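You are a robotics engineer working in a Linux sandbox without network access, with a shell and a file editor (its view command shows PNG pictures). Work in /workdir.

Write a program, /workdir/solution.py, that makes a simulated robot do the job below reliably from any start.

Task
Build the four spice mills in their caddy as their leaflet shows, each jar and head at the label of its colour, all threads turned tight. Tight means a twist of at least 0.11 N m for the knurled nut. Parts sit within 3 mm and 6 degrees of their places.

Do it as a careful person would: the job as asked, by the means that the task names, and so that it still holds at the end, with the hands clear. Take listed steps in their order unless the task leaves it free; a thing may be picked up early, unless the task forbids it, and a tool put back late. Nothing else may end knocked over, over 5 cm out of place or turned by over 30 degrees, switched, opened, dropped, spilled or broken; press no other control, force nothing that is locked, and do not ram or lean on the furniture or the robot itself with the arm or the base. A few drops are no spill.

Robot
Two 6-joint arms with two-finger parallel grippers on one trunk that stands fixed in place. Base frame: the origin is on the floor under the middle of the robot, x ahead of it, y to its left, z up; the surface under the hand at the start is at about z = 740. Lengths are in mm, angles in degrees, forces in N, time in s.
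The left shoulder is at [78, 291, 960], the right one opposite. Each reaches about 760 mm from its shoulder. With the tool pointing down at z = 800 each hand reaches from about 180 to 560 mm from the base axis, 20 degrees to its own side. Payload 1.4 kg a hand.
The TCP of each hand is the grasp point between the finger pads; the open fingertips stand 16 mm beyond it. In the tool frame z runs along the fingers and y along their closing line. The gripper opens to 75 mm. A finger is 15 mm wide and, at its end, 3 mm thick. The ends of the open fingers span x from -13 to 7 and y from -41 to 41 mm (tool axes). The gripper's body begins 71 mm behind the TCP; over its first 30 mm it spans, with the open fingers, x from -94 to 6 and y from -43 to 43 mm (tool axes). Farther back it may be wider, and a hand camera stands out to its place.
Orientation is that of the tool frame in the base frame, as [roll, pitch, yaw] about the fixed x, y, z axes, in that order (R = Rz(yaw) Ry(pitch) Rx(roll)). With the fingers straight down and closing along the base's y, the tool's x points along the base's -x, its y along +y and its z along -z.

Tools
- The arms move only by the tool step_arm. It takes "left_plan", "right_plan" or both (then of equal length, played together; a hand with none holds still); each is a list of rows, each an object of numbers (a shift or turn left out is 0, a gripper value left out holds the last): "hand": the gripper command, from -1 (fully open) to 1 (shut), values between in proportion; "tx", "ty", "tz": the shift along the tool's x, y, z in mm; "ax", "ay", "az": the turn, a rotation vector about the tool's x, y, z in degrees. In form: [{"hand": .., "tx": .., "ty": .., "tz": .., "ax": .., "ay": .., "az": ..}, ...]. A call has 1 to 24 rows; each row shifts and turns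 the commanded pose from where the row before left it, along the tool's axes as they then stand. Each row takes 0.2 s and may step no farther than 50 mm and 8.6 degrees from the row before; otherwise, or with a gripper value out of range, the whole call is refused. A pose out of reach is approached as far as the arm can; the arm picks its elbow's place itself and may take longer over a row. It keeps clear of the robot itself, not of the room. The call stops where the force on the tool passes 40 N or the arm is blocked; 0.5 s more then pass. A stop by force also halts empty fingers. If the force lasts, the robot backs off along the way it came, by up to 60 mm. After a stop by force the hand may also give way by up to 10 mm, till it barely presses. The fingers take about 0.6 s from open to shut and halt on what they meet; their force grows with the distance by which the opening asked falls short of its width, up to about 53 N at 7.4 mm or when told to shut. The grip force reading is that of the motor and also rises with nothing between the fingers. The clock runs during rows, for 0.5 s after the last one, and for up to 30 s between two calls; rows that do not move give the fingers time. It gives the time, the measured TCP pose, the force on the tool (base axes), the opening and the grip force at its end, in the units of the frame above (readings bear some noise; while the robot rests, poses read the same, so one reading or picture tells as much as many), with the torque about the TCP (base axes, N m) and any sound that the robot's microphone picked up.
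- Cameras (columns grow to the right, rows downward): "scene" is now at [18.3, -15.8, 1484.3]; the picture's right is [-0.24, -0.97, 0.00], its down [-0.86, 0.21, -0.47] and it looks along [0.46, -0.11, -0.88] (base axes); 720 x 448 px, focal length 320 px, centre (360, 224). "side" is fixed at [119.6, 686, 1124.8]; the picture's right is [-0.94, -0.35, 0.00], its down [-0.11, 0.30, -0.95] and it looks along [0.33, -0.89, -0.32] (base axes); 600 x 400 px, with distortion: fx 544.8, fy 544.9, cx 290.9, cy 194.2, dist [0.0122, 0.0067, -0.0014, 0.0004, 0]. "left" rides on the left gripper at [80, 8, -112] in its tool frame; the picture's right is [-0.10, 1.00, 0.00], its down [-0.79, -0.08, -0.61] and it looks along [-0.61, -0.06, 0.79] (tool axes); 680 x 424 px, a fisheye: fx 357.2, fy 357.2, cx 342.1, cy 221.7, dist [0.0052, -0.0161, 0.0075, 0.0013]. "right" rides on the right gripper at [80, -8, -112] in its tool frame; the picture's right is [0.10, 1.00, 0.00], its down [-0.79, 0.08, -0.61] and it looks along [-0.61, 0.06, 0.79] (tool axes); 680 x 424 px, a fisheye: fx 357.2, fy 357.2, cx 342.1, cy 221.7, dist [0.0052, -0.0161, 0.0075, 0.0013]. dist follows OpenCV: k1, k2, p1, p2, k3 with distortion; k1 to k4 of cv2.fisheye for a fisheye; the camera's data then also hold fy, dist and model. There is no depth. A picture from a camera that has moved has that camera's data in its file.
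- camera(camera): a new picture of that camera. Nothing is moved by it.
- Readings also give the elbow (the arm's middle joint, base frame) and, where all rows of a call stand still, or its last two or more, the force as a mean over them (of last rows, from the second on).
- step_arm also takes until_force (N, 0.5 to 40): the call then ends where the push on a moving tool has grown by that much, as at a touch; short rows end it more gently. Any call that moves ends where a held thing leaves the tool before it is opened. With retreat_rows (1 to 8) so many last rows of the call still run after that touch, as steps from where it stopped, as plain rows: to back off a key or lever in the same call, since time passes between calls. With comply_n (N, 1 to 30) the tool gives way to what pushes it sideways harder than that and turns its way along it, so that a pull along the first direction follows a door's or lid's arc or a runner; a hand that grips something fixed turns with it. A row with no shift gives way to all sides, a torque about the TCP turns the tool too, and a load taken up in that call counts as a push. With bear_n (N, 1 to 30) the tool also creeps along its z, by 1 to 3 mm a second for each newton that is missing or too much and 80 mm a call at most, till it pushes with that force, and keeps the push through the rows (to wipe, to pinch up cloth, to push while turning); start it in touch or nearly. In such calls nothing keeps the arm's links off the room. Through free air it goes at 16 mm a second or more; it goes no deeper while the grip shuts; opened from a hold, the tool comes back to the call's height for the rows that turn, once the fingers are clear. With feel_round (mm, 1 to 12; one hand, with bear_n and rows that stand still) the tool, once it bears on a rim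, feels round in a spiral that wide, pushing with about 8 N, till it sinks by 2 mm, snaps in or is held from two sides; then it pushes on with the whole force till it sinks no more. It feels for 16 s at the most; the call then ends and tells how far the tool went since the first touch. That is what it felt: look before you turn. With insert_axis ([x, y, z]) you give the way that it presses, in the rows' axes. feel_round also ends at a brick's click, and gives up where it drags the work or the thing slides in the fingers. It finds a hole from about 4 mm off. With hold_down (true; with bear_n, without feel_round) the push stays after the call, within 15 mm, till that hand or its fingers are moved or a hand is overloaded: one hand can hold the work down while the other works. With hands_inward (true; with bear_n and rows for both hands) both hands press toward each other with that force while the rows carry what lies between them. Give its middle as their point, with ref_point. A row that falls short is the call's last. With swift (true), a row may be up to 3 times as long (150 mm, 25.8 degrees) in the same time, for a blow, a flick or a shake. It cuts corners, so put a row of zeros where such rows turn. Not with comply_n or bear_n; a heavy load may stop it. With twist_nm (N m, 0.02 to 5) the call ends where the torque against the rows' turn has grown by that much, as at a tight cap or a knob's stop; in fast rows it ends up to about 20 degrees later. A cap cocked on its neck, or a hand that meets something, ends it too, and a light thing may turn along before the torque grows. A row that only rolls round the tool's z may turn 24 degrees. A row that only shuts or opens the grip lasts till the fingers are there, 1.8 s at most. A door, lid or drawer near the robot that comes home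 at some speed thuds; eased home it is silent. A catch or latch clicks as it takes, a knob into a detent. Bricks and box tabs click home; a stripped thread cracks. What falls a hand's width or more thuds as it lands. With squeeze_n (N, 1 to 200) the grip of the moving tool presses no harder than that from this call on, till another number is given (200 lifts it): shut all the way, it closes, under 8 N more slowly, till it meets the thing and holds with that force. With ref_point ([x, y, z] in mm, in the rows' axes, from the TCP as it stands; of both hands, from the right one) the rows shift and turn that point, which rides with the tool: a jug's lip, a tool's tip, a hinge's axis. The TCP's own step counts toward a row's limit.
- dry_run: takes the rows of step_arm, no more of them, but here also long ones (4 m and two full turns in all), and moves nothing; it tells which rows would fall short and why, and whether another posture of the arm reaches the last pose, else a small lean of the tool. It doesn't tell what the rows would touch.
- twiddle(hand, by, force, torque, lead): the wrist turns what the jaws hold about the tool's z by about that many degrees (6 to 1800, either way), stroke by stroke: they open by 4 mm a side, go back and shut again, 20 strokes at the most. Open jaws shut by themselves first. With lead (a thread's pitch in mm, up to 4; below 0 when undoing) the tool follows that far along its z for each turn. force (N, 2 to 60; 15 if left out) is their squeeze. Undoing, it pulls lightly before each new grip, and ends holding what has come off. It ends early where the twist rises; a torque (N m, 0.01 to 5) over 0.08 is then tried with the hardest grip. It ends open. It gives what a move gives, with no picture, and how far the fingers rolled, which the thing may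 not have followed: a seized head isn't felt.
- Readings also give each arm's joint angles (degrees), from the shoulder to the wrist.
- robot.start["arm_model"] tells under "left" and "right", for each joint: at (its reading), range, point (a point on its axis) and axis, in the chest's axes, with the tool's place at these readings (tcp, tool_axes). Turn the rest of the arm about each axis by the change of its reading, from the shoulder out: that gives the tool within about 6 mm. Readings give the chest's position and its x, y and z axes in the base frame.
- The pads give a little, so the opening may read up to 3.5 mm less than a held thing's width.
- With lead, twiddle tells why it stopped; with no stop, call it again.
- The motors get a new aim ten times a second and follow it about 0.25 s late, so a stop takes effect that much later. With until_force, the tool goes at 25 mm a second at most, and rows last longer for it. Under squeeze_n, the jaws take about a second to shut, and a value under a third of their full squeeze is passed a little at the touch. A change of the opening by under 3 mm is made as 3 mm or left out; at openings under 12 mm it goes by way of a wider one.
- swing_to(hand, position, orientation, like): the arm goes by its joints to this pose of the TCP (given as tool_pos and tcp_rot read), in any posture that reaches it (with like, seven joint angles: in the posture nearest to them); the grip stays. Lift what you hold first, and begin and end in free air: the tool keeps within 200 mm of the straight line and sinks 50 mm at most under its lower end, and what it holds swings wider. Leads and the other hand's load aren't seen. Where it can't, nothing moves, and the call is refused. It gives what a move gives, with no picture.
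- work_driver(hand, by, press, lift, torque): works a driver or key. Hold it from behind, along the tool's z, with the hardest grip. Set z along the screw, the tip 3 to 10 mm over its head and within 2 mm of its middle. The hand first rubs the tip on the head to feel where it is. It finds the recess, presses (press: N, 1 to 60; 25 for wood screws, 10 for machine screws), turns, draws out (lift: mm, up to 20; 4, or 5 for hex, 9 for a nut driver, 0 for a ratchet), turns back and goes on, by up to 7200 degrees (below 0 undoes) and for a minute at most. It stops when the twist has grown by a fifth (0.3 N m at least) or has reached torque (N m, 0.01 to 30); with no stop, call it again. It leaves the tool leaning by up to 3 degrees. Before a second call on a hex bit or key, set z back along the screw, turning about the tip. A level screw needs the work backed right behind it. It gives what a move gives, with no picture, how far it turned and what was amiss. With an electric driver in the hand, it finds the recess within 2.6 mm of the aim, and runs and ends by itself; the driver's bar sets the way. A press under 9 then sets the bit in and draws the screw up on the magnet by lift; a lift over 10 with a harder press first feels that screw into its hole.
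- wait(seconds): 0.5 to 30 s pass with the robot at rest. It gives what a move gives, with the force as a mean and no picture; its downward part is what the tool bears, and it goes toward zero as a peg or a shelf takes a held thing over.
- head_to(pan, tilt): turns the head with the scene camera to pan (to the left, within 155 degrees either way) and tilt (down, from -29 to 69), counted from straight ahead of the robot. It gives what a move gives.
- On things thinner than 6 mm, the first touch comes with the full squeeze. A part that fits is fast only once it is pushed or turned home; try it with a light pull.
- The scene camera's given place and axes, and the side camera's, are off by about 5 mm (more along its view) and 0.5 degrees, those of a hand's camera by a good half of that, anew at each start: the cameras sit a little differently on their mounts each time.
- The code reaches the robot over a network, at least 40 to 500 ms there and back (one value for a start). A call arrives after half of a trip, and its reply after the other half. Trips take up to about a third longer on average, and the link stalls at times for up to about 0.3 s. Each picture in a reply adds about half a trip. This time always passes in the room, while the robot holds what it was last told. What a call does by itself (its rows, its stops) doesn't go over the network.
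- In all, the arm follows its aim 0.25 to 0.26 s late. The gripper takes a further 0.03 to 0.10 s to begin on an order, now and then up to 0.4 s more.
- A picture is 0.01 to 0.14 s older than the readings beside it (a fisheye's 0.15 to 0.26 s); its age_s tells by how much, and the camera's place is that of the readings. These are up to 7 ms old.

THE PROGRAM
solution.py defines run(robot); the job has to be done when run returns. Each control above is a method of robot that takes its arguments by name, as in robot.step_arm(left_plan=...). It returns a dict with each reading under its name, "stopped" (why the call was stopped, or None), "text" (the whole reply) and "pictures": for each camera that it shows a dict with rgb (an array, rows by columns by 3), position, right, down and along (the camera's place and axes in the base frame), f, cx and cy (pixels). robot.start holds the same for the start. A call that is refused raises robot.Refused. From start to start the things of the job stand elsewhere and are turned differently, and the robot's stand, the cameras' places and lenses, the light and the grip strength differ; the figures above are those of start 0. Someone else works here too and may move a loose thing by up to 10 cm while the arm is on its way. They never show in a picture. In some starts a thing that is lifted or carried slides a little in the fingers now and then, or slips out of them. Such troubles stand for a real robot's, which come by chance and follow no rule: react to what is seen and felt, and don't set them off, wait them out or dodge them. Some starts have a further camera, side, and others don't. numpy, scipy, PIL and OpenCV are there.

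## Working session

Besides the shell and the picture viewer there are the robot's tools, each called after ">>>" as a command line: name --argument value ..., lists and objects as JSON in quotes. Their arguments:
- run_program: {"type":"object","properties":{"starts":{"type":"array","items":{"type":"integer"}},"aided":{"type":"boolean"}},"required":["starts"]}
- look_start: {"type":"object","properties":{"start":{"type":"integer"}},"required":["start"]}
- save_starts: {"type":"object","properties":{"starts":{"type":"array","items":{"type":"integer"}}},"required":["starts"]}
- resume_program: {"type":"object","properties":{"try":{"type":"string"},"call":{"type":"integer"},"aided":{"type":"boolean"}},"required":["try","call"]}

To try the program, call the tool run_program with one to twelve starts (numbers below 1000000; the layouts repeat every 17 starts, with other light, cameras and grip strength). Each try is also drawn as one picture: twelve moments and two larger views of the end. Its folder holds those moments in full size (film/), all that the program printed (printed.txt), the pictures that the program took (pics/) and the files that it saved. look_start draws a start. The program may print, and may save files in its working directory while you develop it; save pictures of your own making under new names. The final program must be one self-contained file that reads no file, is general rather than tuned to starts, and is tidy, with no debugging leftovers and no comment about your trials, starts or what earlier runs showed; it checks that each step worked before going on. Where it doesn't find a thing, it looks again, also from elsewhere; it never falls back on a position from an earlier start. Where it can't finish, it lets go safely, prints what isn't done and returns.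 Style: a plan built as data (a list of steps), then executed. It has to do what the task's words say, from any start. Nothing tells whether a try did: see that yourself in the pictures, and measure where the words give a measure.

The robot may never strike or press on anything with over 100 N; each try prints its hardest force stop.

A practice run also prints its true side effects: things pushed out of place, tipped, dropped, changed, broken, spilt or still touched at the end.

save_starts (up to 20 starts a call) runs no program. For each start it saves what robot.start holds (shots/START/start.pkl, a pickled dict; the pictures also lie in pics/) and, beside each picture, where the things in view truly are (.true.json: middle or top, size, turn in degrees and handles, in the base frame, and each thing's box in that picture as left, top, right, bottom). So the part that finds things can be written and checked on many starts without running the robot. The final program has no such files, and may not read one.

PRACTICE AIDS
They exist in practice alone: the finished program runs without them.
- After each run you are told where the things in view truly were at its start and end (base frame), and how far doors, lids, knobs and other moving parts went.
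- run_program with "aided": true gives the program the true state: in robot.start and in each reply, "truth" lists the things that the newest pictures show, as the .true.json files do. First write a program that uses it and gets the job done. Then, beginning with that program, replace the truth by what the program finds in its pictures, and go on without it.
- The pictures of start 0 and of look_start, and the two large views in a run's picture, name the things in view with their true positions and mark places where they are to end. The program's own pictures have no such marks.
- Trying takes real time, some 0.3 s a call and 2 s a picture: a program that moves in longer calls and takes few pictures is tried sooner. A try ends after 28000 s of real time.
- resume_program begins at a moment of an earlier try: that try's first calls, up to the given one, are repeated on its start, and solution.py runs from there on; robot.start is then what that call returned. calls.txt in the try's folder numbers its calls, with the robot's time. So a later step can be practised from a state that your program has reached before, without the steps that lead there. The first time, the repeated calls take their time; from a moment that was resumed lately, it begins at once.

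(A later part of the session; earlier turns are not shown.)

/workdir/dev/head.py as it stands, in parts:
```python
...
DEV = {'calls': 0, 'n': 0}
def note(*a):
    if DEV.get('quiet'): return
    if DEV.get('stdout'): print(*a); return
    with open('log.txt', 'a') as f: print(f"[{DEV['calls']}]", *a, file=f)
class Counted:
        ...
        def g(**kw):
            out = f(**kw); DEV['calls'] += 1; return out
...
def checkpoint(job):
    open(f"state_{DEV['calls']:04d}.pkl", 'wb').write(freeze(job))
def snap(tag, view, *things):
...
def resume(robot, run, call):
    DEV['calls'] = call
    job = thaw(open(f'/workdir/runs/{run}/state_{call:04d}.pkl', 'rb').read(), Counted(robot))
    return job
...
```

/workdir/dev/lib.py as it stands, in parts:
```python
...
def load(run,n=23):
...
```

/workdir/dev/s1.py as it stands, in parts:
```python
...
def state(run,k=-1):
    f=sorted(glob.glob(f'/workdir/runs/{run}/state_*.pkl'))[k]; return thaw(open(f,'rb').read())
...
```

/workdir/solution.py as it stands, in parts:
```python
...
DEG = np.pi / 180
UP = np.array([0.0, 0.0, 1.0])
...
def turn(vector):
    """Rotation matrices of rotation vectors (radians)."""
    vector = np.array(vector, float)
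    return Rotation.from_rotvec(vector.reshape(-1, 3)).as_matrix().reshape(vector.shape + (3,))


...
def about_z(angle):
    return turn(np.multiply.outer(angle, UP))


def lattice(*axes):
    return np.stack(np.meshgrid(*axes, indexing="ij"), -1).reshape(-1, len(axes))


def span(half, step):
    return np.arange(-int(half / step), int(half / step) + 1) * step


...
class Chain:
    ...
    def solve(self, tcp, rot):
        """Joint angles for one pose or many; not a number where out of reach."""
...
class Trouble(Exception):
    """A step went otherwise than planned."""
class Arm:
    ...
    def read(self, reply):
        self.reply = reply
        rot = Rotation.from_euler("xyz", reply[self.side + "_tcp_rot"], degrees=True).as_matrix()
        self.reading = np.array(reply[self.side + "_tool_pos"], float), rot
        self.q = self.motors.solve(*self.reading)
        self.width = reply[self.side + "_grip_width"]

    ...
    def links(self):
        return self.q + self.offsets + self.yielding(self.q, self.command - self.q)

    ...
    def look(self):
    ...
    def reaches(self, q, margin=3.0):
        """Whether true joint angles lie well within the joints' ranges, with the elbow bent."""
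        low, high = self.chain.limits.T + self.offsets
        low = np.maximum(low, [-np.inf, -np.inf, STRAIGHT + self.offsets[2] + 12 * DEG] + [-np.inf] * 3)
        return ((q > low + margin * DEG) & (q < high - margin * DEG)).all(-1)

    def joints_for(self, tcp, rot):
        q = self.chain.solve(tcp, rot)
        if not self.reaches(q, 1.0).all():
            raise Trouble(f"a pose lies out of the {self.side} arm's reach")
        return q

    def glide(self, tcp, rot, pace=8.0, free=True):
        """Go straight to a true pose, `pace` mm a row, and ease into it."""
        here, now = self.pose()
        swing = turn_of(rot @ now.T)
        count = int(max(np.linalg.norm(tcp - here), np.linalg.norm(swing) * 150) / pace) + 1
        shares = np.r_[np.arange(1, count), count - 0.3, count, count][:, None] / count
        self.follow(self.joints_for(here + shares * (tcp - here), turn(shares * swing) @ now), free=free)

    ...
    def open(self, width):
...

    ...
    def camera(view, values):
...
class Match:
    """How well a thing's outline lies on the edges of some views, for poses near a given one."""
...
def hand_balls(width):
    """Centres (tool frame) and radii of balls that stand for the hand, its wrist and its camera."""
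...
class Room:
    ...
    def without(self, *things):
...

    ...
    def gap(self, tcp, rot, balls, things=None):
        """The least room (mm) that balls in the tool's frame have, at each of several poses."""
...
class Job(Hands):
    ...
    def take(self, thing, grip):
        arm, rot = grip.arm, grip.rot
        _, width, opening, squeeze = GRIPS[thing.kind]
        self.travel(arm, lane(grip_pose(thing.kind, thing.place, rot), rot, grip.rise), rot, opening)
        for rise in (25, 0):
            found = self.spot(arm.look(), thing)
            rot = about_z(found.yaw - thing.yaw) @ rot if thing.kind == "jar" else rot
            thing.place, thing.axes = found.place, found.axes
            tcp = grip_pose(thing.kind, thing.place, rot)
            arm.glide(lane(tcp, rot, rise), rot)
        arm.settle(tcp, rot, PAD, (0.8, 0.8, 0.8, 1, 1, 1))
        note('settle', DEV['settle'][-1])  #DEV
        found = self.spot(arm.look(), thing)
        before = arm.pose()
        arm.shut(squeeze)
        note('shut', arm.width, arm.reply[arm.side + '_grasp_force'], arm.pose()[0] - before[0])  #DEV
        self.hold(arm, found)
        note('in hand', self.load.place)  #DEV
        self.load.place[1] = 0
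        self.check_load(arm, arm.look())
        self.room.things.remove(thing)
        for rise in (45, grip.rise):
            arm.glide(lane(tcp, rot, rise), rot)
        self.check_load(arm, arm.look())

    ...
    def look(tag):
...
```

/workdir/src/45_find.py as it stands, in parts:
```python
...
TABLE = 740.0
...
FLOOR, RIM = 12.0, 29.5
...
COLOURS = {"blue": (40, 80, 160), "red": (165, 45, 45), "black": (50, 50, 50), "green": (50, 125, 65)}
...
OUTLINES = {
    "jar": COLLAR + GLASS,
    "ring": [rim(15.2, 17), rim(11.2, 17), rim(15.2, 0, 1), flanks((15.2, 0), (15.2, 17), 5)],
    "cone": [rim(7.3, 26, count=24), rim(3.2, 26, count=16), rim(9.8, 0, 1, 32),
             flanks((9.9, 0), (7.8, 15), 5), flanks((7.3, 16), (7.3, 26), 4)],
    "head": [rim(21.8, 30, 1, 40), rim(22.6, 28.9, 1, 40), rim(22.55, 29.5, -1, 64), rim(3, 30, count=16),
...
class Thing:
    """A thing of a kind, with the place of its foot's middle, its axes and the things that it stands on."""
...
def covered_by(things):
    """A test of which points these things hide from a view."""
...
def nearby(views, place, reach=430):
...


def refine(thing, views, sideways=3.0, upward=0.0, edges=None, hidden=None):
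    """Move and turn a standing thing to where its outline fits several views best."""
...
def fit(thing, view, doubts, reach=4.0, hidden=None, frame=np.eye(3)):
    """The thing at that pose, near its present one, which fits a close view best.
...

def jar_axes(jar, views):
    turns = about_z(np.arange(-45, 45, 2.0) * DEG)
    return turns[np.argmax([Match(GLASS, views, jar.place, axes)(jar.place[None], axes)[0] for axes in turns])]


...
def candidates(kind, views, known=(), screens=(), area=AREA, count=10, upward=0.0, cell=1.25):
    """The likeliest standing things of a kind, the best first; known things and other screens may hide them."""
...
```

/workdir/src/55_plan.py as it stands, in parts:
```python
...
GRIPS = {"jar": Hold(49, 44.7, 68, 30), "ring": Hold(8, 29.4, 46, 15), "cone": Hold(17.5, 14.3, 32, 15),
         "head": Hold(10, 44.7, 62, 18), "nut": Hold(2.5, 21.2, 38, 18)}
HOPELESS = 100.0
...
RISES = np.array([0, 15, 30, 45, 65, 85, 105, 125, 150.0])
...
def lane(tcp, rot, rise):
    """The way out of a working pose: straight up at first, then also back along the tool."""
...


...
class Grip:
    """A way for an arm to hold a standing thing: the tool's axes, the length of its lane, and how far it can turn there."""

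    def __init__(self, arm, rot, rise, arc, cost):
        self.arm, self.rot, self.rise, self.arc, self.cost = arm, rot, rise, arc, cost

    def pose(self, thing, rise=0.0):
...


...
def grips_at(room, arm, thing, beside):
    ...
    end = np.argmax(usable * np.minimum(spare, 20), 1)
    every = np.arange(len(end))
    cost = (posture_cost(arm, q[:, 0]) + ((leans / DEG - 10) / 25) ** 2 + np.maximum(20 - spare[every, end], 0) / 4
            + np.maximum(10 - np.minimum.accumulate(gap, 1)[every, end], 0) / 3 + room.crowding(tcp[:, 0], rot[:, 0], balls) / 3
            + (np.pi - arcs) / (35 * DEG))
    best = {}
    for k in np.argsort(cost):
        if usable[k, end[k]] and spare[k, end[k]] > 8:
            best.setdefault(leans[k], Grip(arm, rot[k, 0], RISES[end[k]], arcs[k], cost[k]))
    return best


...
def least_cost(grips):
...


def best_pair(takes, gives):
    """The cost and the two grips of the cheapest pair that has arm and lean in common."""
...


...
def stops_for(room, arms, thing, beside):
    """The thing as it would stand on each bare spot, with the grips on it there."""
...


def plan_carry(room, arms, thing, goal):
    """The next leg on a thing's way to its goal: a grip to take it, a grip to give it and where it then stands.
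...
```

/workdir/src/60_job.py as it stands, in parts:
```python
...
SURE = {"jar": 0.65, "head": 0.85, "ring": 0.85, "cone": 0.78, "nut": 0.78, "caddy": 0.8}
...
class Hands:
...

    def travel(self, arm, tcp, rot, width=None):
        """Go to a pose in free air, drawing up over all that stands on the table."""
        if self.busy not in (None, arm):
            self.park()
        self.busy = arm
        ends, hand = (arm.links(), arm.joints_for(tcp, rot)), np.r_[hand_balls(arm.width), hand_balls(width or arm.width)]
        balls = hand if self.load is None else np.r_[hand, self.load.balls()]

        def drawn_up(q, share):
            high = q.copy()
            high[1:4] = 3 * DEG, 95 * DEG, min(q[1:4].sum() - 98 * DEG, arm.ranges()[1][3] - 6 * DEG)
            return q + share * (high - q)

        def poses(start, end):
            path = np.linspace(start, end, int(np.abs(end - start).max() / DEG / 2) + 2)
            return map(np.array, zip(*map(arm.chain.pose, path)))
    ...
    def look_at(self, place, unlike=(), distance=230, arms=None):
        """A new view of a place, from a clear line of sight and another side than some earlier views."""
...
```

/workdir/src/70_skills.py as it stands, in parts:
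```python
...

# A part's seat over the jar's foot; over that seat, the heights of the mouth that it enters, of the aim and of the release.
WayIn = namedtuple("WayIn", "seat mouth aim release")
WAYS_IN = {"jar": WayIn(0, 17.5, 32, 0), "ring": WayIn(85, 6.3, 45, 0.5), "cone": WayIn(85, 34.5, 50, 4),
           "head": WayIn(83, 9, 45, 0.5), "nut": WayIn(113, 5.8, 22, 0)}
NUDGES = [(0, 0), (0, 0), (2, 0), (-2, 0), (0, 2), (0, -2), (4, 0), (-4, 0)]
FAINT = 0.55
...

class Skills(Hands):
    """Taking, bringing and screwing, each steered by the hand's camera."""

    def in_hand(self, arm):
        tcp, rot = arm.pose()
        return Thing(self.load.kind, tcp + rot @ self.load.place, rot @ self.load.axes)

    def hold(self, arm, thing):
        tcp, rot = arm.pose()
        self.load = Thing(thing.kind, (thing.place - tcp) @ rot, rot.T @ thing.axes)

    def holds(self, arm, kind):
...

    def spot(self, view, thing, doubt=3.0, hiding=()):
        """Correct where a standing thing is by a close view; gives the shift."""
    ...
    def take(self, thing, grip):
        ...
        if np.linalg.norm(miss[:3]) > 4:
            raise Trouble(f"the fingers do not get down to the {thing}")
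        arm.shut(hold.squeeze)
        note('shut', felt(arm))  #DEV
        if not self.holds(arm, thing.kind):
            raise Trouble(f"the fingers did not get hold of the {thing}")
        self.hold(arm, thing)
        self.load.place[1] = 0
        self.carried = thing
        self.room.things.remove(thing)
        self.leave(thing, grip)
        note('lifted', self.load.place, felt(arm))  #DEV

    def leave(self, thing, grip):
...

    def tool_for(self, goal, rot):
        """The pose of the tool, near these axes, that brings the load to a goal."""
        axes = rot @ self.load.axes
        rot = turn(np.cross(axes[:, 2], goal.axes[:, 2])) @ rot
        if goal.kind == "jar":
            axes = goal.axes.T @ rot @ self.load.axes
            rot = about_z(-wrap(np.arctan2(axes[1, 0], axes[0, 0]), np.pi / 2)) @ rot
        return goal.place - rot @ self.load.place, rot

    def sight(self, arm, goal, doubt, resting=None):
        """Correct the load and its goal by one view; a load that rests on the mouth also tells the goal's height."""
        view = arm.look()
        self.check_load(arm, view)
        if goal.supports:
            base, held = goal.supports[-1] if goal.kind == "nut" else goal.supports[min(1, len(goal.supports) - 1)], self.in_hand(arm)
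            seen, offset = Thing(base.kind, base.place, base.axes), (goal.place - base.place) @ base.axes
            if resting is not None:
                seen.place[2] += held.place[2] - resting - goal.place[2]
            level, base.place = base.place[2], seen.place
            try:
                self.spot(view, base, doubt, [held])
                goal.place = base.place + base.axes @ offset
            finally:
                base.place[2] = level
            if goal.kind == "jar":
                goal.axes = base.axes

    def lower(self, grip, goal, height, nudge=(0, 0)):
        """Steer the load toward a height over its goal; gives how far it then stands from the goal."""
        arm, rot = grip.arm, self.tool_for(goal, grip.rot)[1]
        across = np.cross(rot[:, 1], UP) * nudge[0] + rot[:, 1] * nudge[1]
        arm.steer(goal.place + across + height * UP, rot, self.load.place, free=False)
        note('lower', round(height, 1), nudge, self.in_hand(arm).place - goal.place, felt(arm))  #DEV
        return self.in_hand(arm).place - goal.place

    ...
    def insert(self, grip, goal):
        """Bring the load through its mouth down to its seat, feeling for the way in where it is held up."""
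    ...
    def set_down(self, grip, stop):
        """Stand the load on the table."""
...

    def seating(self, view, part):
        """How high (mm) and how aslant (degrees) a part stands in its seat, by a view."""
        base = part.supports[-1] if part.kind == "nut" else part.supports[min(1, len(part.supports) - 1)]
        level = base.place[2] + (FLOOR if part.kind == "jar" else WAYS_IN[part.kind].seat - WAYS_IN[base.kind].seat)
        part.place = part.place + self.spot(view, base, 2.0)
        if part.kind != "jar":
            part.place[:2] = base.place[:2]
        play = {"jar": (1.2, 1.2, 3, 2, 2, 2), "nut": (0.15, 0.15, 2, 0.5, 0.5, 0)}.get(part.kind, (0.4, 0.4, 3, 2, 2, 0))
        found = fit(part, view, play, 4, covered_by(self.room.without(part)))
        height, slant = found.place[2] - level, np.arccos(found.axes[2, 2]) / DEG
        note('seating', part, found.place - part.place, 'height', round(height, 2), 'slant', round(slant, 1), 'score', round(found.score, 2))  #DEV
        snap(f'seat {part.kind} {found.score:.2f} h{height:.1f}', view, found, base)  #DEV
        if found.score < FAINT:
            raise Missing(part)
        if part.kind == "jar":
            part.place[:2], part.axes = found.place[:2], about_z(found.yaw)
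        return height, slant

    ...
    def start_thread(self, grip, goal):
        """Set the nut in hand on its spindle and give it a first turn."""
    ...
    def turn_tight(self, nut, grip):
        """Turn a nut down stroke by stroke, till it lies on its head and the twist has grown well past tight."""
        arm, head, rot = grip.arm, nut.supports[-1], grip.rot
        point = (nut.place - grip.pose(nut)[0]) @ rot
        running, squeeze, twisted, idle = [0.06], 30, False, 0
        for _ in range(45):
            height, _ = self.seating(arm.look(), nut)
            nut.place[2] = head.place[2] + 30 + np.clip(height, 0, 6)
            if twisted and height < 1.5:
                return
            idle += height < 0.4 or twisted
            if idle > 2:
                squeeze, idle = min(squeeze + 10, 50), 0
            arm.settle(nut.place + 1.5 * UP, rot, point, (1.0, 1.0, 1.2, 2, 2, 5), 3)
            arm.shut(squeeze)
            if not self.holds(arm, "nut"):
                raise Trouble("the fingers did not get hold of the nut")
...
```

```bash
cd /workdir && python - <<'E'
p='src/70_skills.py'; s=open(p).read()
s=s.replace('''# A part's seat over the jar's foot; over that seat, the heights of the mouth that it enters, of the aim and of the release.
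WayIn = namedtuple("WayIn", "seat mouth aim release")
WAYS_IN = {"jar": WayIn(0, 17.5, 32, 0), "ring": WayIn(85, 6.3, 45, 0.5), "cone": WayIn(85, 34.5, 50, 4),
           "head": WayIn(83, 9, 45, 0.5), "nut": WayIn(113, 5.8, 22, 0)}
''','''# What a part is aimed by, and its seat over that thing's foot; over the seat, the heights of its mouth, aim and release.
WayIn = namedtuple("WayIn", "base seat mouth aim release")
WAYS_IN = {"jar": WayIn("caddy", FLOOR, 17.5, 32, 0), "ring": WayIn("jar", 85, 6.3, 45, 0.5), "cone": WayIn("jar", 85, 34.5, 50, 4),
           "head": WayIn("jar", 83, 9, 45, 0.5), "nut": WayIn("head", 30, 5.8, 22, 0)}
''')
s=s.replace('''class Skills(Hands):
    """Taking, bringing and screwing, each steered by the hand's camera."""
''','''def base_of(part):
    return next(thing for thing in part.supports if thing.kind == WAYS_IN[part.kind].base)


class Skills(Hands):
    """Taking, bringing and screwing, each steered by the hand's camera."""

    carried = None
''')
a=s.index("            base, held = goal.supports[-1] if"); b=s.index("    def lower(")
s=s[:a]+'''            base, held = base_of(goal), self.in_hand(arm)
            offset = (goal.place - base.place) @ base.axes
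            if resting is not None:
                error = np.clip(held.place[2] - goal.place[2] - resting, -3, 3) * UP
                view.place, held.place = view.place - error, held.place - error
            self.spot(view, base, doubt, [held])
            goal.place, goal.axes = base.place + base.axes @ offset, base.axes

'''+s[b:]
s=s.replace('''        base = part.supports[-1] if part.kind == "nut" else part.supports[min(1, len(part.supports) - 1)]
        level = base.place[2] + (FLOOR if part.kind == "jar" else WAYS_IN[part.kind].seat - WAYS_IN[base.kind].seat)
''','''        base = base_of(part)
        level = base.place[2] + WAYS_IN[part.kind].seat
''')
s=s.replace('''        self.carried = thing
''','''        self.carried, self.grip = thing, grip
''').replace("    carried = None\n","    carried = grip = None\n",1)
s=s.replace('''        if part.kind == "jar":
            part.place[:2], part.axes = found.place[:2], about_z(found.yaw)
''','''        part.place[2] = found.place[2] if part.kind == "nut" or height > 3.2 else level
        if part.kind == "jar":
            part.place[:2], part.axes = found.place[:2], about_z(found.yaw)
''')
s=s.replace('''            nut.place[2] = head.place[2] + 30 + np.clip(height, 0, 6)
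''','').replace("arm, head, rot = grip.arm, nut.supports[-1], grip.rot","arm, rot = grip.arm, grip.rot")
s=s.replace('''    def tool_for(''','''    def withdraw(self, arm):
        """Draw the hand up out of wherever it is."""
        tcp, rot = arm.pose()
        way = lane(tcp, rot, RISES)
        usable = np.cumprod(arm.reaches(arm.chain.solve(way, np.tile(rot, (len(way), 1, 1))), 0.0))
        end = RISES[np.argmax(usable * (100 + np.minimum(self.room.gap(way, rot, self.bulk(arm.width)), 20)))]
        for rise in sorted({min(end, 45), end} - {0}):
            arm.glide(lane(tcp, rot, rise), rot)

    def tool_for(''')
open(p,'w').write(s)

p='src/60_job.py'; s=open(p).read()
s=s.replace('''    def travel(self''','''    def bulk(self, width):
        return hand_balls(width) if self.load is None else np.r_[hand_balls(width), self.load.balls()]

    def travel(self''')
s=s.replace('''        ends, hand = (arm.links(), arm.joints_for(tcp, rot)), np.r_[hand_balls(arm.width), hand_balls(width or arm.width)]
        balls = hand if self.load is None else np.r_[hand, self.load.balls()]
''','''        ends, balls = (arm.links(), arm.joints_for(tcp, rot)), np.r_[self.bulk(arm.width), hand_balls(width or arm.width)]
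''')
open(p,'w').write(s)

p='src/55_plan.py'; s=open(p).read()
s=s.replace('''    def __init__(self, arm, rot, rise, arc, cost):
        self.arm, self.rot, self.rise, self.arc, self.cost = arm, rot, rise, arc, cost
''','''    def __init__(self, arm, lean, rot, rise, arc, cost):
        self.arm, self.lean, self.rot, self.rise, self.arc, self.cost = arm, lean, rot, rise, arc, cost
''').replace("Grip(arm, rot[k, 0]","Grip(arm, leans[k], rot[k, 0]")
open(p,'w').write(s)

p='src/45_find.py'; s=open(p).read()
s=s.replace('''def jar_axes(''','''def fit_slid(held, view):
    """A held thing that may have slid or swung between the fingers, at the pose that fits the hand's view best."""
    trials = []
    for swing in span(32, 4) * DEG:
        rot = turn(swing * view.tool[:, 1])
        place, axes = view.tcp + rot @ (held.place - view.tcp), rot @ held.axes
        places = place + lattice(span(10, 0.7), [0], span(14, 0.7)) @ view.tool.T
        scores = Match(OUTLINES[held.kind], [view], place, axes)(places, axes)
        trials.append(Thing(held.kind, places[scores.argmax()], axes, scores.max()))
    return fit(max(trials, key=lambda trial: trial.score), view, (1.5, 0.4, 1.5, 0.4, 3, 0), 1.0, frame=view.tool)


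def jar_axes(''')
open(p,'w').write(s)
E
cat > src/80_steps.py <<'E'


# ---------------------------------------------------------------- the steps of the job

ORDER = list(WAYS_IN)


class Job(Skills):
    """The steps of the plan, and what to do when one goes wrong."""

    def __init__(self, robot):
        super().__init__(robot)
        self.mills = {colour: [] for colour in COLOURS}
        self.tight, self.lost = [], []

    def loose(self, kind):
        return [part for part in self.room.parts(kind) if not any(part in mill for mill in self.mills.values())]

    def seat(self, colour, kind, below):
        """The place of a part in the mill of a colour, on the parts below it."""
        goal = Thing(kind, np.zeros(3))
        goal.supports, goal.colour = [self.caddy, *below], colour
        base = base_of(goal)
        goal.place = base.place + base.axes @ [0, self.pockets[colour] * (kind == "jar"), WAYS_IN[kind].seat]
        goal.axes = base.axes
        return goal

    def grips_on(self, thing, beside=None):
        return grips_on(self.room, self.arms, thing, self.room.without(thing) if beside is None else beside)

    def clear_way(self):
        """Move to the front those loose parts that the built mills would put out of reach."""
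        built = []
        for colour in COLOURS:
            jar = self.seat(colour, "jar", [])
            built += [jar, self.seat(colour, "head", [jar])]
        for part in [part for kind in ORDER[1:] for part in self.loose(kind)]:
            later = least_cost(self.grips_on(part, self.room.without(part, *self.room.parts("jar")) + built))
            takes = self.grips_on(part) if later > 7 else {}
            if least_cost(takes) < later - 3:
                stops = stops_for(self.room, self.arms, part, self.room.without(part) + built)
                _, take, put, stop = min(((*best_pair(takes, there), stop) for stop, there in stops), key=lambda leg: leg[0])
                note('CLEAR', part, part.place, round(later, 1), round(least_cost(takes), 1), stop.place)  #DEV
                if take:
                    self.take(part, take)
                    self.set_down(put, stop)

    def next_pair(self, kind):
        """The loose part and the seat for it that are the easiest now."""
        parts = self.loose(kind)
        goals = [self.seat(colour, kind, mill) for colour, mill in self.mills.items() if len(mill) == ORDER.index(kind)]
        if not parts:
            raise Trouble(f"no loose {kind} was found")
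        takes, gives = [self.grips_on(part) for part in parts], [self.grips_on(goal) for goal in goals]
        costs = np.array([[min(best_pair(take, give)[0], least_cost(take) + least_cost(give) + 8)
                           + 10 * HOPELESS * (part.colour not in (None, goal.colour))
                           for goal, give in zip(goals, gives)] for part, take in zip(parts, takes)])
        row, column = min(zip(*linear_sum_assignment(costs)), key=lambda pair: costs[pair])
        return parts[row], goals[column]

    def mount(self, kind):
        """Put one more part of a kind in its place."""
        part, goal = self.next_pair(kind)
        for _ in range(3):
            take, give, end = plan_carry(self.room, self.arms, part, goal)
            note('CARRY', part, part.place, 'to', goal.colour, take.arm.side, 'lean', round(take.lean / DEG), [(round(np.arctan2(-g.rot[0, 1], g.rot[1, 1]) / DEG), g.rise, round(g.cost, 1)) for g in (take, give)], round(give.arc / DEG), '' if end is goal else end.place)  #DEV
            self.take(part, take)
            if end is goal:
                break
            self.set_down(give, end)
        else:
            raise Trouble(f"no grip brings the {part} to its place")
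        if kind == "nut":
            self.start_thread(give, goal)
        else:
            self.insert(give, goal)
            self.let_go(give.arm, goal)
            give.arm.glide(*give.pose(goal, 30))
            height, slant = self.seating(give.arm.look(), part)
            if height > 3.2 + 3 * (kind == "jar") or slant > 5:
                raise Trouble(f"the {part} does not sit right")
        self.mills[goal.colour].append(part)
        self.leave(goal, give)

    def screw_on(self):
        """Put one more nut on and turn it tight."""
        def slack():
            return [mill[-1] for mill in self.mills.values() if len(mill) == len(ORDER) and mill[-1] not in self.tight]
        if not slack():
            self.mount("nut")
        nut = slack()[0]
        grip = min(self.grips_on(nut).values(), key=lambda grip: grip.cost, default=None)
        if grip is None:
            raise Trouble("no arm can turn the nut")
        note('TIGHTEN', grip.arm.side, 'lean', round(grip.lean / DEG), round(np.arctan2(-grip.rot[0, 1], grip.rot[1, 1]) / DEG), 'arc', round(grip.arc / DEG), round(grip.cost, 1))  #DEV
        self.travel(grip.arm, *grip.pose(nut, grip.rise), GRIPS["nut"].opening)
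        self.seating(grip.arm.look(), nut)
        for rise in (45, 4):
            grip.arm.glide(*grip.pose(nut, rise))
        self.turn_tight(nut, grip)
        self.tight.append(nut)
        self.leave(nut, grip)

    def find_again(self, thing):
        """Look for a loose part round its last place, then all over the table."""
        views, known = [], self.room.without(thing)
        near = thing.place + lattice([-40, 40], [-50, 50], [0])
        near[:, 2] = TABLE
        for places in (near, lattice([300, 450, 600], np.arange(-520, 300, 160), [TABLE])):
            for place in places:
                views += self.look_at(place, nearby(views, place, 300), 280)
            for found in candidates(thing.kind, views, known, count=6)[:3]:
                views += self.look_at(found.place, nearby(views, found.place, 300))
                refine(found, nearby(views, found.place), hidden=covered_by(known))
                note('candidate', found, found.place, round(found.score, 2), found.seen)  #DEV
                snap(f'candidate {found.kind} {found.score:.2f}', views[-1], found)  #DEV
                if found.score > SURE[thing.kind] and found.seen > 1:
                    thing.place, thing.axes, thing.supports = found.place, found.axes, ()
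                    self.room.things.append(thing)
                    return
        raise Trouble(f"the {thing} cannot be found")

    def put_aside(self, arm):
        """Stand what the hand carries on a bare spot."""
        key = arm.side, self.grip.lean
        stops = [(there[key], stop) for stop, there in stops_for(self.room, self.arms, self.carried, self.room.things) if key in there]
        if not stops:
            raise Trouble(f"there is no spot for the {self.carried}")
        self.set_down(*min(stops, key=lambda stop: stop[0].cost))

    def recover(self, trouble):
        """Free the hand, and find what has gone astray."""
        if isinstance(trouble, Missing) and trouble.thing.kind != "caddy" and not any(trouble.thing in mill[:-1] for mill in self.mills.values()):
            self.lost.append(trouble.thing)
            self.room.things.remove(trouble.thing)
            for mill in self.mills.values():
                mill[:] = [part for part in mill if part is not trouble.thing]
        arm = self.busy
        if arm is not None:
            if self.carried and not self.holds(arm, self.carried.kind):
                self.carried.place = self.in_hand(arm).place
                self.lost.append(self.carried)
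                self.carried = self.load = None
            if not self.carried:
                arm.open(arm.width + 14)
            self.withdraw(arm)
            if self.carried:
                self.put_aside(arm)
        while self.lost:
            self.find_again(self.lost[0])
            self.lost.pop(0)

    def perform(self, action, *details):
        """Do one step, and try again from a safe state when it goes wrong."""
        trouble = None
        for _ in range(6):
            try:
                if trouble:
                    self.recover(trouble)
                getattr(self, action)(*details)
                return
            except Trouble as new:
                trouble = new
                print(f"{action}: {trouble}")
                note('TROUBLE', trouble)  #DEV
                checkpoint(self); DEV.get('halt') and 1 / 0  #DEV
        raise trouble

    def undone(self):
        missing = [f"the {colour} mill's {kind}" for colour, mill in self.mills.items() for kind in ORDER[len(mill):]]
        return missing + [f"tightening the {colour} mill's nut" for colour, mill in self.mills.items()
                          if len(mill) == len(ORDER) and mill[-1] not in self.tight]


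PLAN = ([("survey",)]
        + [("clear_way",), ("mount", "jar")] * 4
        + [("mount", "ring")] * 4
        + [("mount", "cone")] * 4
        + [("mount", "head")] * 4
        + [("screw_on",)] * 4
        + [("park",)])
E
cat > dev/main.py <<'E'


def run(robot):
    job, first = Job(Counted(robot)), 0
    if RESUME:
        job = resume(robot, *RESUME); first = job.step
    t0 = _time.time()
    try:
        for job.step in range(first, len(PLAN)):
            checkpoint(job)
            note('STEP', job.step, PLAN[job.step], 'robot time', job.arms['right'].reply['time'], 'real', round(_time.time() - t0))
            job.perform(*PLAN[job.step])
    except Trouble as trouble:
        note('GAVE UP', trouble)
        print("Not done:", len(job.undone()))
    else:
        note('DONE'); print('done')
E
cat > build.sh <<'E'
#!/bin/bash
# build.sh [RUN CALL] : dev helpers + library + dev/main.py (resumes from runs/RUN/state_CALL.pkl if given)
cd /workdir; cat dev/head.py src/[1-8]*.py ${MAIN:-dev/main.py} > solution.py
if [ -n "$1" ]; then echo "RESUME = ('$1', $2)" >> solution.py; else echo "RESUME = None" >> solution.py; fi
python -m py_compile solution.py
E
./build.sh && cat > dev/p2.py <<'E'
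from s1 import *
def fresh(run):
    j=state(run); j.mills={c:[] for c in COLOURS}; j.tight=[]; j.lost=[]
    def take(t,g): j.carried=t; j.room.things.remove(t)
    def let_go(arm,goal):
        t=j.carried; t.place,t.axes,t.supports=goal.place,goal.axes,goal.supports; j.room.things.append(t)
    j.take=take; j.let_go=let_go; j.set_down=lambda g,s:let_go(None,s); j.insert=lambda *a:0; j.start_thread=lambda g,goal:let_go(None,goal)
    j.seating=lambda *a:(0,0); j.leave=j.turn_tight=j.travel=j.park=lambda *a:0
    for a in j.arms.values(): a.glide=a.look=lambda *a:0
    return j
for n in sys.argv[1:]:
    print('==',n); j=fresh('011_start'+n); t0=time.time()
    try:
        for s in PLAN[1:]: getattr(j,s[0])(*s[1:])
    except Trouble as e: print('FAIL',e)
    print('time',time.time()-t0)
E
cd dev && python p2.py 0 5 | cut -c1-150
```

```text
== 0
CARRY green jar [303.5  29.5 740. ] to green right lean 10 [(85, 65.0, 0.1), (0, 65.0, 0.0)] 180 
CARRY red jar [428.   60.5 740. ] to red right lean 15 [(29, 65.0, 0.1), (0, 65.0, 0.1)] 180 
CARRY blue jar [290.75 121.   740.  ] to blue right lean 5 [(17, 65.0, 0.3), (0, 65.0, 0.4)] 180 
CARRY black jar [474.25 155.   740.  ] to black left lean 10 [(6, 65.0, 0.1), (-60, 65.0, 0.0)] 180 [340.   0. 740.]
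CARRY black jar [340.   0. 740.] to black right lean 5 [(30, 65.0, 0.1), (0, 65.0, 0.3)] 180 
CARRY ring [304.75 -74.5  740.  ] to black right lean 10 [(45, 45.0, 0.0), (15, 65.0, 0.0)] 180 
CARRY ring [ 354.   -200.25  740.  ] to red right lean 10 [(38, 45.0, 0.0), (22, 65.0, 0.0)] 180 
CARRY ring [ 280.75 -205.    740.  ] to blue right lean 10 [(45, 65.0, 0.1), (30, 65.0, 0.0)] 180 
CARRY ring [ 339.  -328.5  740. ] to green right lean 10 [(38, 45.0, 0.2), (0, 65.0, 0.0)] 180 
CARRY cone [ 332.75 -263.5   740.  ] to black right lean 10 [(7, 45.0, 0.0), (15, 65.0, 0.0)] 180 
CARRY cone [ 371.  -154.5  740. ] to red right lean 15 [(15, 45.0, 0.1), (22, 65.0, 0.0)] 180 
CARRY cone [375.5  -94.25 740.  ] to green right lean 10 [(75, 45.0, 0.2), (0, 65.0, 0.0)] 180 
CARRY cone [368.75 158.   740.  ] to blue right lean 20 [(53, 45.0, 0.3), (30, 65.0, 0.2)] 180 
CARRY green head [ 421.   -404.75  740.  ] to green right lean 10 [(-15, 45.0, 0.0), (0, 65.0, 0.0)] 180 
CARRY blue head [ 495.  -449.5  740. ] to blue right lean 10 [(-30, 45.0, 0.0), (30, 65.0, 0.0)] 180 
CARRY red head [ 315.75 -434.5   740.  ] to red right lean 10 [(-75, 45.0, 0.3), (22, 65.0, 0.0)] 180 
CARRY black head [ 289.   -509.75  740.  ] to black right lean 10 [(-90, 45.0, 0.3), (15, 65.0, 0.0)] 180 
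CARRY nut [ 380.75 -485.5   740.  ] to green right lean 5 [(-30, 45.0, 1.4), (68, 45.0, 0.5)] 180 
TIGHTEN right lean 5 68 arc 180 0.5
CARRY nut [ 491.75 -391.5   740.  ] to blue right lean 10 [(0, 45.0, 1.4), (98, 45.0, 0.6)] 180 
TIGHTEN right lean 10 98 arc 180 0.6
CARRY nut [ 585.25 -497.75  740.  ] to black right lean 20 [(-22, 45.0, 2.0), (82, 45.0, 1.0)] 180 
TIGHTEN right lean 5 75 arc 180 0.5
CARRY nut [ 255.25 -281.25  740.  ] to red right lean 5 [(52, 65.0, 4.3), (90, 45.0, 0.6)] 180 
TIGHTEN right lean 5 90 arc 180 0.6
time 152.61370706558228
== 5
CLEAR ring [ 525.5 -160.5  740. ] 100.0 0.7 [ 310. -110.  740.]
CARRY red jar [405.25  49.5  740.  ] to red right lean 10 [(54, 65.0, 0.0), (-1, 65.0, 0.1)] 180 
CARRY green jar [301.5   24.25 740.  ] to green right lean 10 [(85, 65.0, 0.1), (-1, 65.0, 0.0)] 180 
CARRY blue jar [328.5  106.25 740.  ] to blue right lean 10 [(81, 65.0, 0.1), (89, 65.0, 0.4)] 180 
CARRY black jar [594.   120.75 740.  ] to black left lean 25 [(-27, 65.0, 0.4), (-60, 65.0, 0.4)] 180 [ 290. -180.  740.]
CARRY black jar [ 290. -180.  740.] to black right lean 5 [(30, 65.0, 0.0), (-1, 65.0, 0.3)] 180 
CARRY ring [ 310. -110.  740.] to black right lean 10 [(38, 45.0, 0.0), (7, 65.0, 0.0)] 180 
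CARRY ring [ 303.25 -286.25  740.  ] to red right lean 10 [(53, 45.0, 0.3), (22, 65.0, 0.0)] 180 
CARRY ring [ 566.25 -486.5   740.  ] to green right lean 20 [(-22, 45.0, 0.2), (0, 65.0, 0.2)] 180 
CARRY ring [512.5  39.  740. ] to blue left lean 25 [(-30, 45.0, 0.4), (-45, 65.0, 0.4)] 180 
CARRY cone [ 358.25 -190.25  740.  ] to red right lean 10 [(22, 45.0, 0.0), (22, 65.0, 0.0)] 180 
CARRY cone [271.5 119.5 740. ] to black right lean 10 [(68, 45.0, 0.0), (7, 65.0, 0.0)] 180 
CARRY cone [395.25 164.   740.  ] to green right lean 25 [(53, 45.0, 0.4), (0, 65.0, 0.4)] 180 
CARRY cone [498.25 122.   740.  ] to blue left lean 25 [(-22, 45.0, 0.4), (-45, 65.0, 0.4)] 180 
CARRY green head [ 385.   -427.25  740.  ] to green right lean 10 [(-22, 45.0, 0.0), (0, 65.0, 0.0)] 180 
CARRY blue head [ 494.25 -475.25  740.  ] to blue right lean 10 [(-30, 45.0, 0.0), (30, 65.0, 0.0)] 180 
CARRY red head [ 318.25 -356.    740.  ] to red right lean 10 [(-68, 45.0, 0.4), (22, 65.0, 0.0)] 180 
CARRY black head [ 257.25 -485.5   740.  ] to black right lean 5 [(30, 45.0, 1.1), (7, 65.0, 0.0)] 180 
CARRY nut [ 331. -459.  740.] to green right lean 5 [(-30, 45.0, 1.4), (68, 45.0, 0.6)] 180 
TIGHTEN right lean 5 68 arc 180 0.6
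CARRY nut [ 324.75 -233.5   740.  ] to blue right lean 5 [(15, 45.0, 1.4), (98, 45.0, 0.6)] 180 
TIGHTEN right lean 5 98 arc 180 0.6
CARRY nut [339.5  -49.25 740.  ] to red right lean 5 [(45, 45.0, 1.4), (90, 45.0, 0.6)] 180 
TIGHTEN right lean 5 90 arc 180 0.6
CARRY nut [ 521.5 -336.5  740. ] to black right lean -5 [(-120, 105.0, 4.5), (75, 45.0, 0.8)] 180 
TIGHTEN right lean 0 75 arc 180 0.6
time 145.90696334838867
```

>>> run_program --starts '[0,1]'

```text
start 0: the program ran to its end; ended at 1126 s after 545 calls; force stops 0; side effects: none; picture: runs/020_start0/film.png
truly, at the start (base frame, mm): sea salt mill jar middle [302.0, 121.0, 800.0], turned 19.0 degrees; grinding ring middle [317.0, -74.0, 748.0], turned 53.0 degrees; grinding cone middle [381.0, 158.0, 753.0], turned 89.0 degrees; blue mill head middle [507.0, -449.0, 755.0], turned 173.0 degrees; pink salt mill jar middle [440.0, 61.0, 800.0], turned 29.0 degrees; grinding ring middle [293.0, -205.0, 748.0], turned 17.0 degrees; grinding cone middle [387.0, -94.0, 753.0], turned -2.0 degrees; red mill head middle [327.0, -434.0, 755.0], turned -162.0 degrees; pepper mill jar middle [486.0, 155.0, 800.0], turned 94.0 degrees; grinding ring middle [366.0, -200.0, 748.0], turned -107.0 degrees; grinding cone middle [383.0, -154.0, 753.0], turned -85.0 degrees; black mill head middle [300.0, -509.0, 755.0], turned -161.0 degrees; dill seed mill jar middle [315.0, 30.0, 800.0], turned -5.0 degrees; grinding ring middle [351.0, -328.0, 748.0], turned 72.0 degrees; grinding cone middle [345.0, -263.0, 753.0], turned -92.0 degrees; green mill head middle [433.0, -404.0, 755.0], turned -177.0 degrees
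truly, at the end (base frame, mm): sea salt mill jar middle [476.0, -60.0, 812.0], turned 1.0 degrees; grinding ring middle [475.0, -61.0, 845.0], turned 38.0 degrees; grinding cone middle [381.0, 158.0, 753.0], turned 89.0 degrees; blue mill head middle [507.0, -449.0, 755.0], turned 173.0 degrees; pink salt mill jar middle [476.0, -138.0, 812.0], turned 1.0 degrees; grinding ring middle [474.0, -294.0, 845.0], turned -26.0 degrees; grinding cone middle [474.0, -294.0, 850.0], turned -26.0 degrees; red mill head middle [327.0, -434.0, 755.0], turned -162.0 degrees; pepper mill jar middle [475.0, -216.0, 812.0], turned 0.0 degrees; grinding ring middle [475.0, -139.0, 845.0], turned -122.0 degrees; grinding cone middle [476.0, -138.0, 850.0], turned -78.0 degrees; black mill head middle [300.0, -509.0, 755.0], turned -161.0 degrees; dill seed mill jar middle [474.0, -294.0, 812.0], turned -90.0 degrees; grinding ring middle [475.0, -216.0, 845.0], turned 42.0 degrees; grinding cone middle [475.0, -217.0, 850.0], turned -95.0 degrees; green mill head middle [433.0, -404.0, 755.0], turned -177.0 degrees
mount: the green jar does not go in
mount: the fingers do not get down to the ring
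mount: the black cone sticks on its way in
mount: the fingers do not get down to the cone
mount: the fingers do not get down to the cone
mount: the fingers do not get down to the cone
mount: the fingers do not get down to the cone
mount: the fingers do not get down to the cone
mount: the fingers do not get down to the cone
Not done: 9

start 1: the program ran to its end; ended at 678 s after 312 calls; force stops 0; side effects: sm jar sea is still touched; picture: runs/020_start1/film.png
truly, at the start (base frame, mm): sea salt mill jar middle [361.0, 144.0, 800.0], turned 45.0 degrees; grinding ring middle [380.0, -309.0, 748.0], turned 94.0 degrees; grinding cone middle [295.0, -306.0, 753.0], turned -55.0 degrees; blue mill head middle [507.0, -446.0, 755.0], turned -69.0 degrees; pink salt mill jar middle [348.0, -35.0, 800.0], turned -69.0 degrees; grinding ring middle [518.0, 128.0, 748.0], turned -19.0 degrees; grinding cone middle [280.0, 99.0, 753.0], turned 15.0 degrees; red mill head middle [339.0, -367.0, 755.0], turned -84.0 degrees; pepper mill jar middle [590.0, 111.0, 800.0], turned -30.0 degrees; grinding ring middle [373.0, -256.0, 748.0], turned 7.0 degrees; grinding cone middle [469.0, 35.0, 753.0], turned -21.0 degrees; black mill head middle [354.0, -459.0, 755.0], turned 63.0 degrees; dill seed mill jar middle [338.0, 41.0, 800.0], turned -99.0 degrees; grinding ring middle [329.0, -144.0, 748.0], turned -120.0 degrees; grinding cone middle [274.0, -157.0, 753.0], turned -64.0 degrees; green mill head middle [434.0, -430.0, 755.0], turned -77.0 degrees
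truly, at the end (base frame, mm): sea salt mill jar middle [471.0, -65.0, 872.0], turned 91.0 degrees; grinding ring middle [380.0, -309.0, 748.0], turned 94.0 degrees; grinding cone middle [295.0, -306.0, 753.0], turned -55.0 degrees; blue mill head middle [507.0, -446.0, 755.0], turned -69.0 degrees; pink salt mill jar middle [475.0, -137.0, 812.0], turned -89.0 degrees; grinding ring middle [518.0, 128.0, 748.0], turned -19.0 degrees; grinding cone middle [280.0, 99.0, 753.0], turned 15.0 degrees; red mill head middle [339.0, -367.0, 755.0], turned -84.0 degrees; pepper mill jar middle [590.0, 111.0, 800.0], turned -30.0 degrees; grinding ring middle [373.0, -256.0, 748.0], turned 7.0 degrees; grinding cone middle [469.0, 35.0, 753.0], turned -21.0 degrees; black mill head middle [354.0, -459.0, 755.0], turned 63.0 degrees; dill seed mill jar middle [475.0, -293.0, 812.0], turned 180.0 degrees; grinding ring middle [329.0, -144.0, 748.0], turned -120.0 degrees; grinding cone middle [274.0, -157.0, 753.0], turned -64.0 degrees; green mill head middle [434.0, -430.0, 755.0], turned -77.0 degrees
mount: the caddy is not where it was
mount: the caddy is not where it was
mount: the caddy is not where it was
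mount: the caddy is not where it was
mount: the caddy is not where it was
mount: the caddy is not where it was
Not done: 18
```

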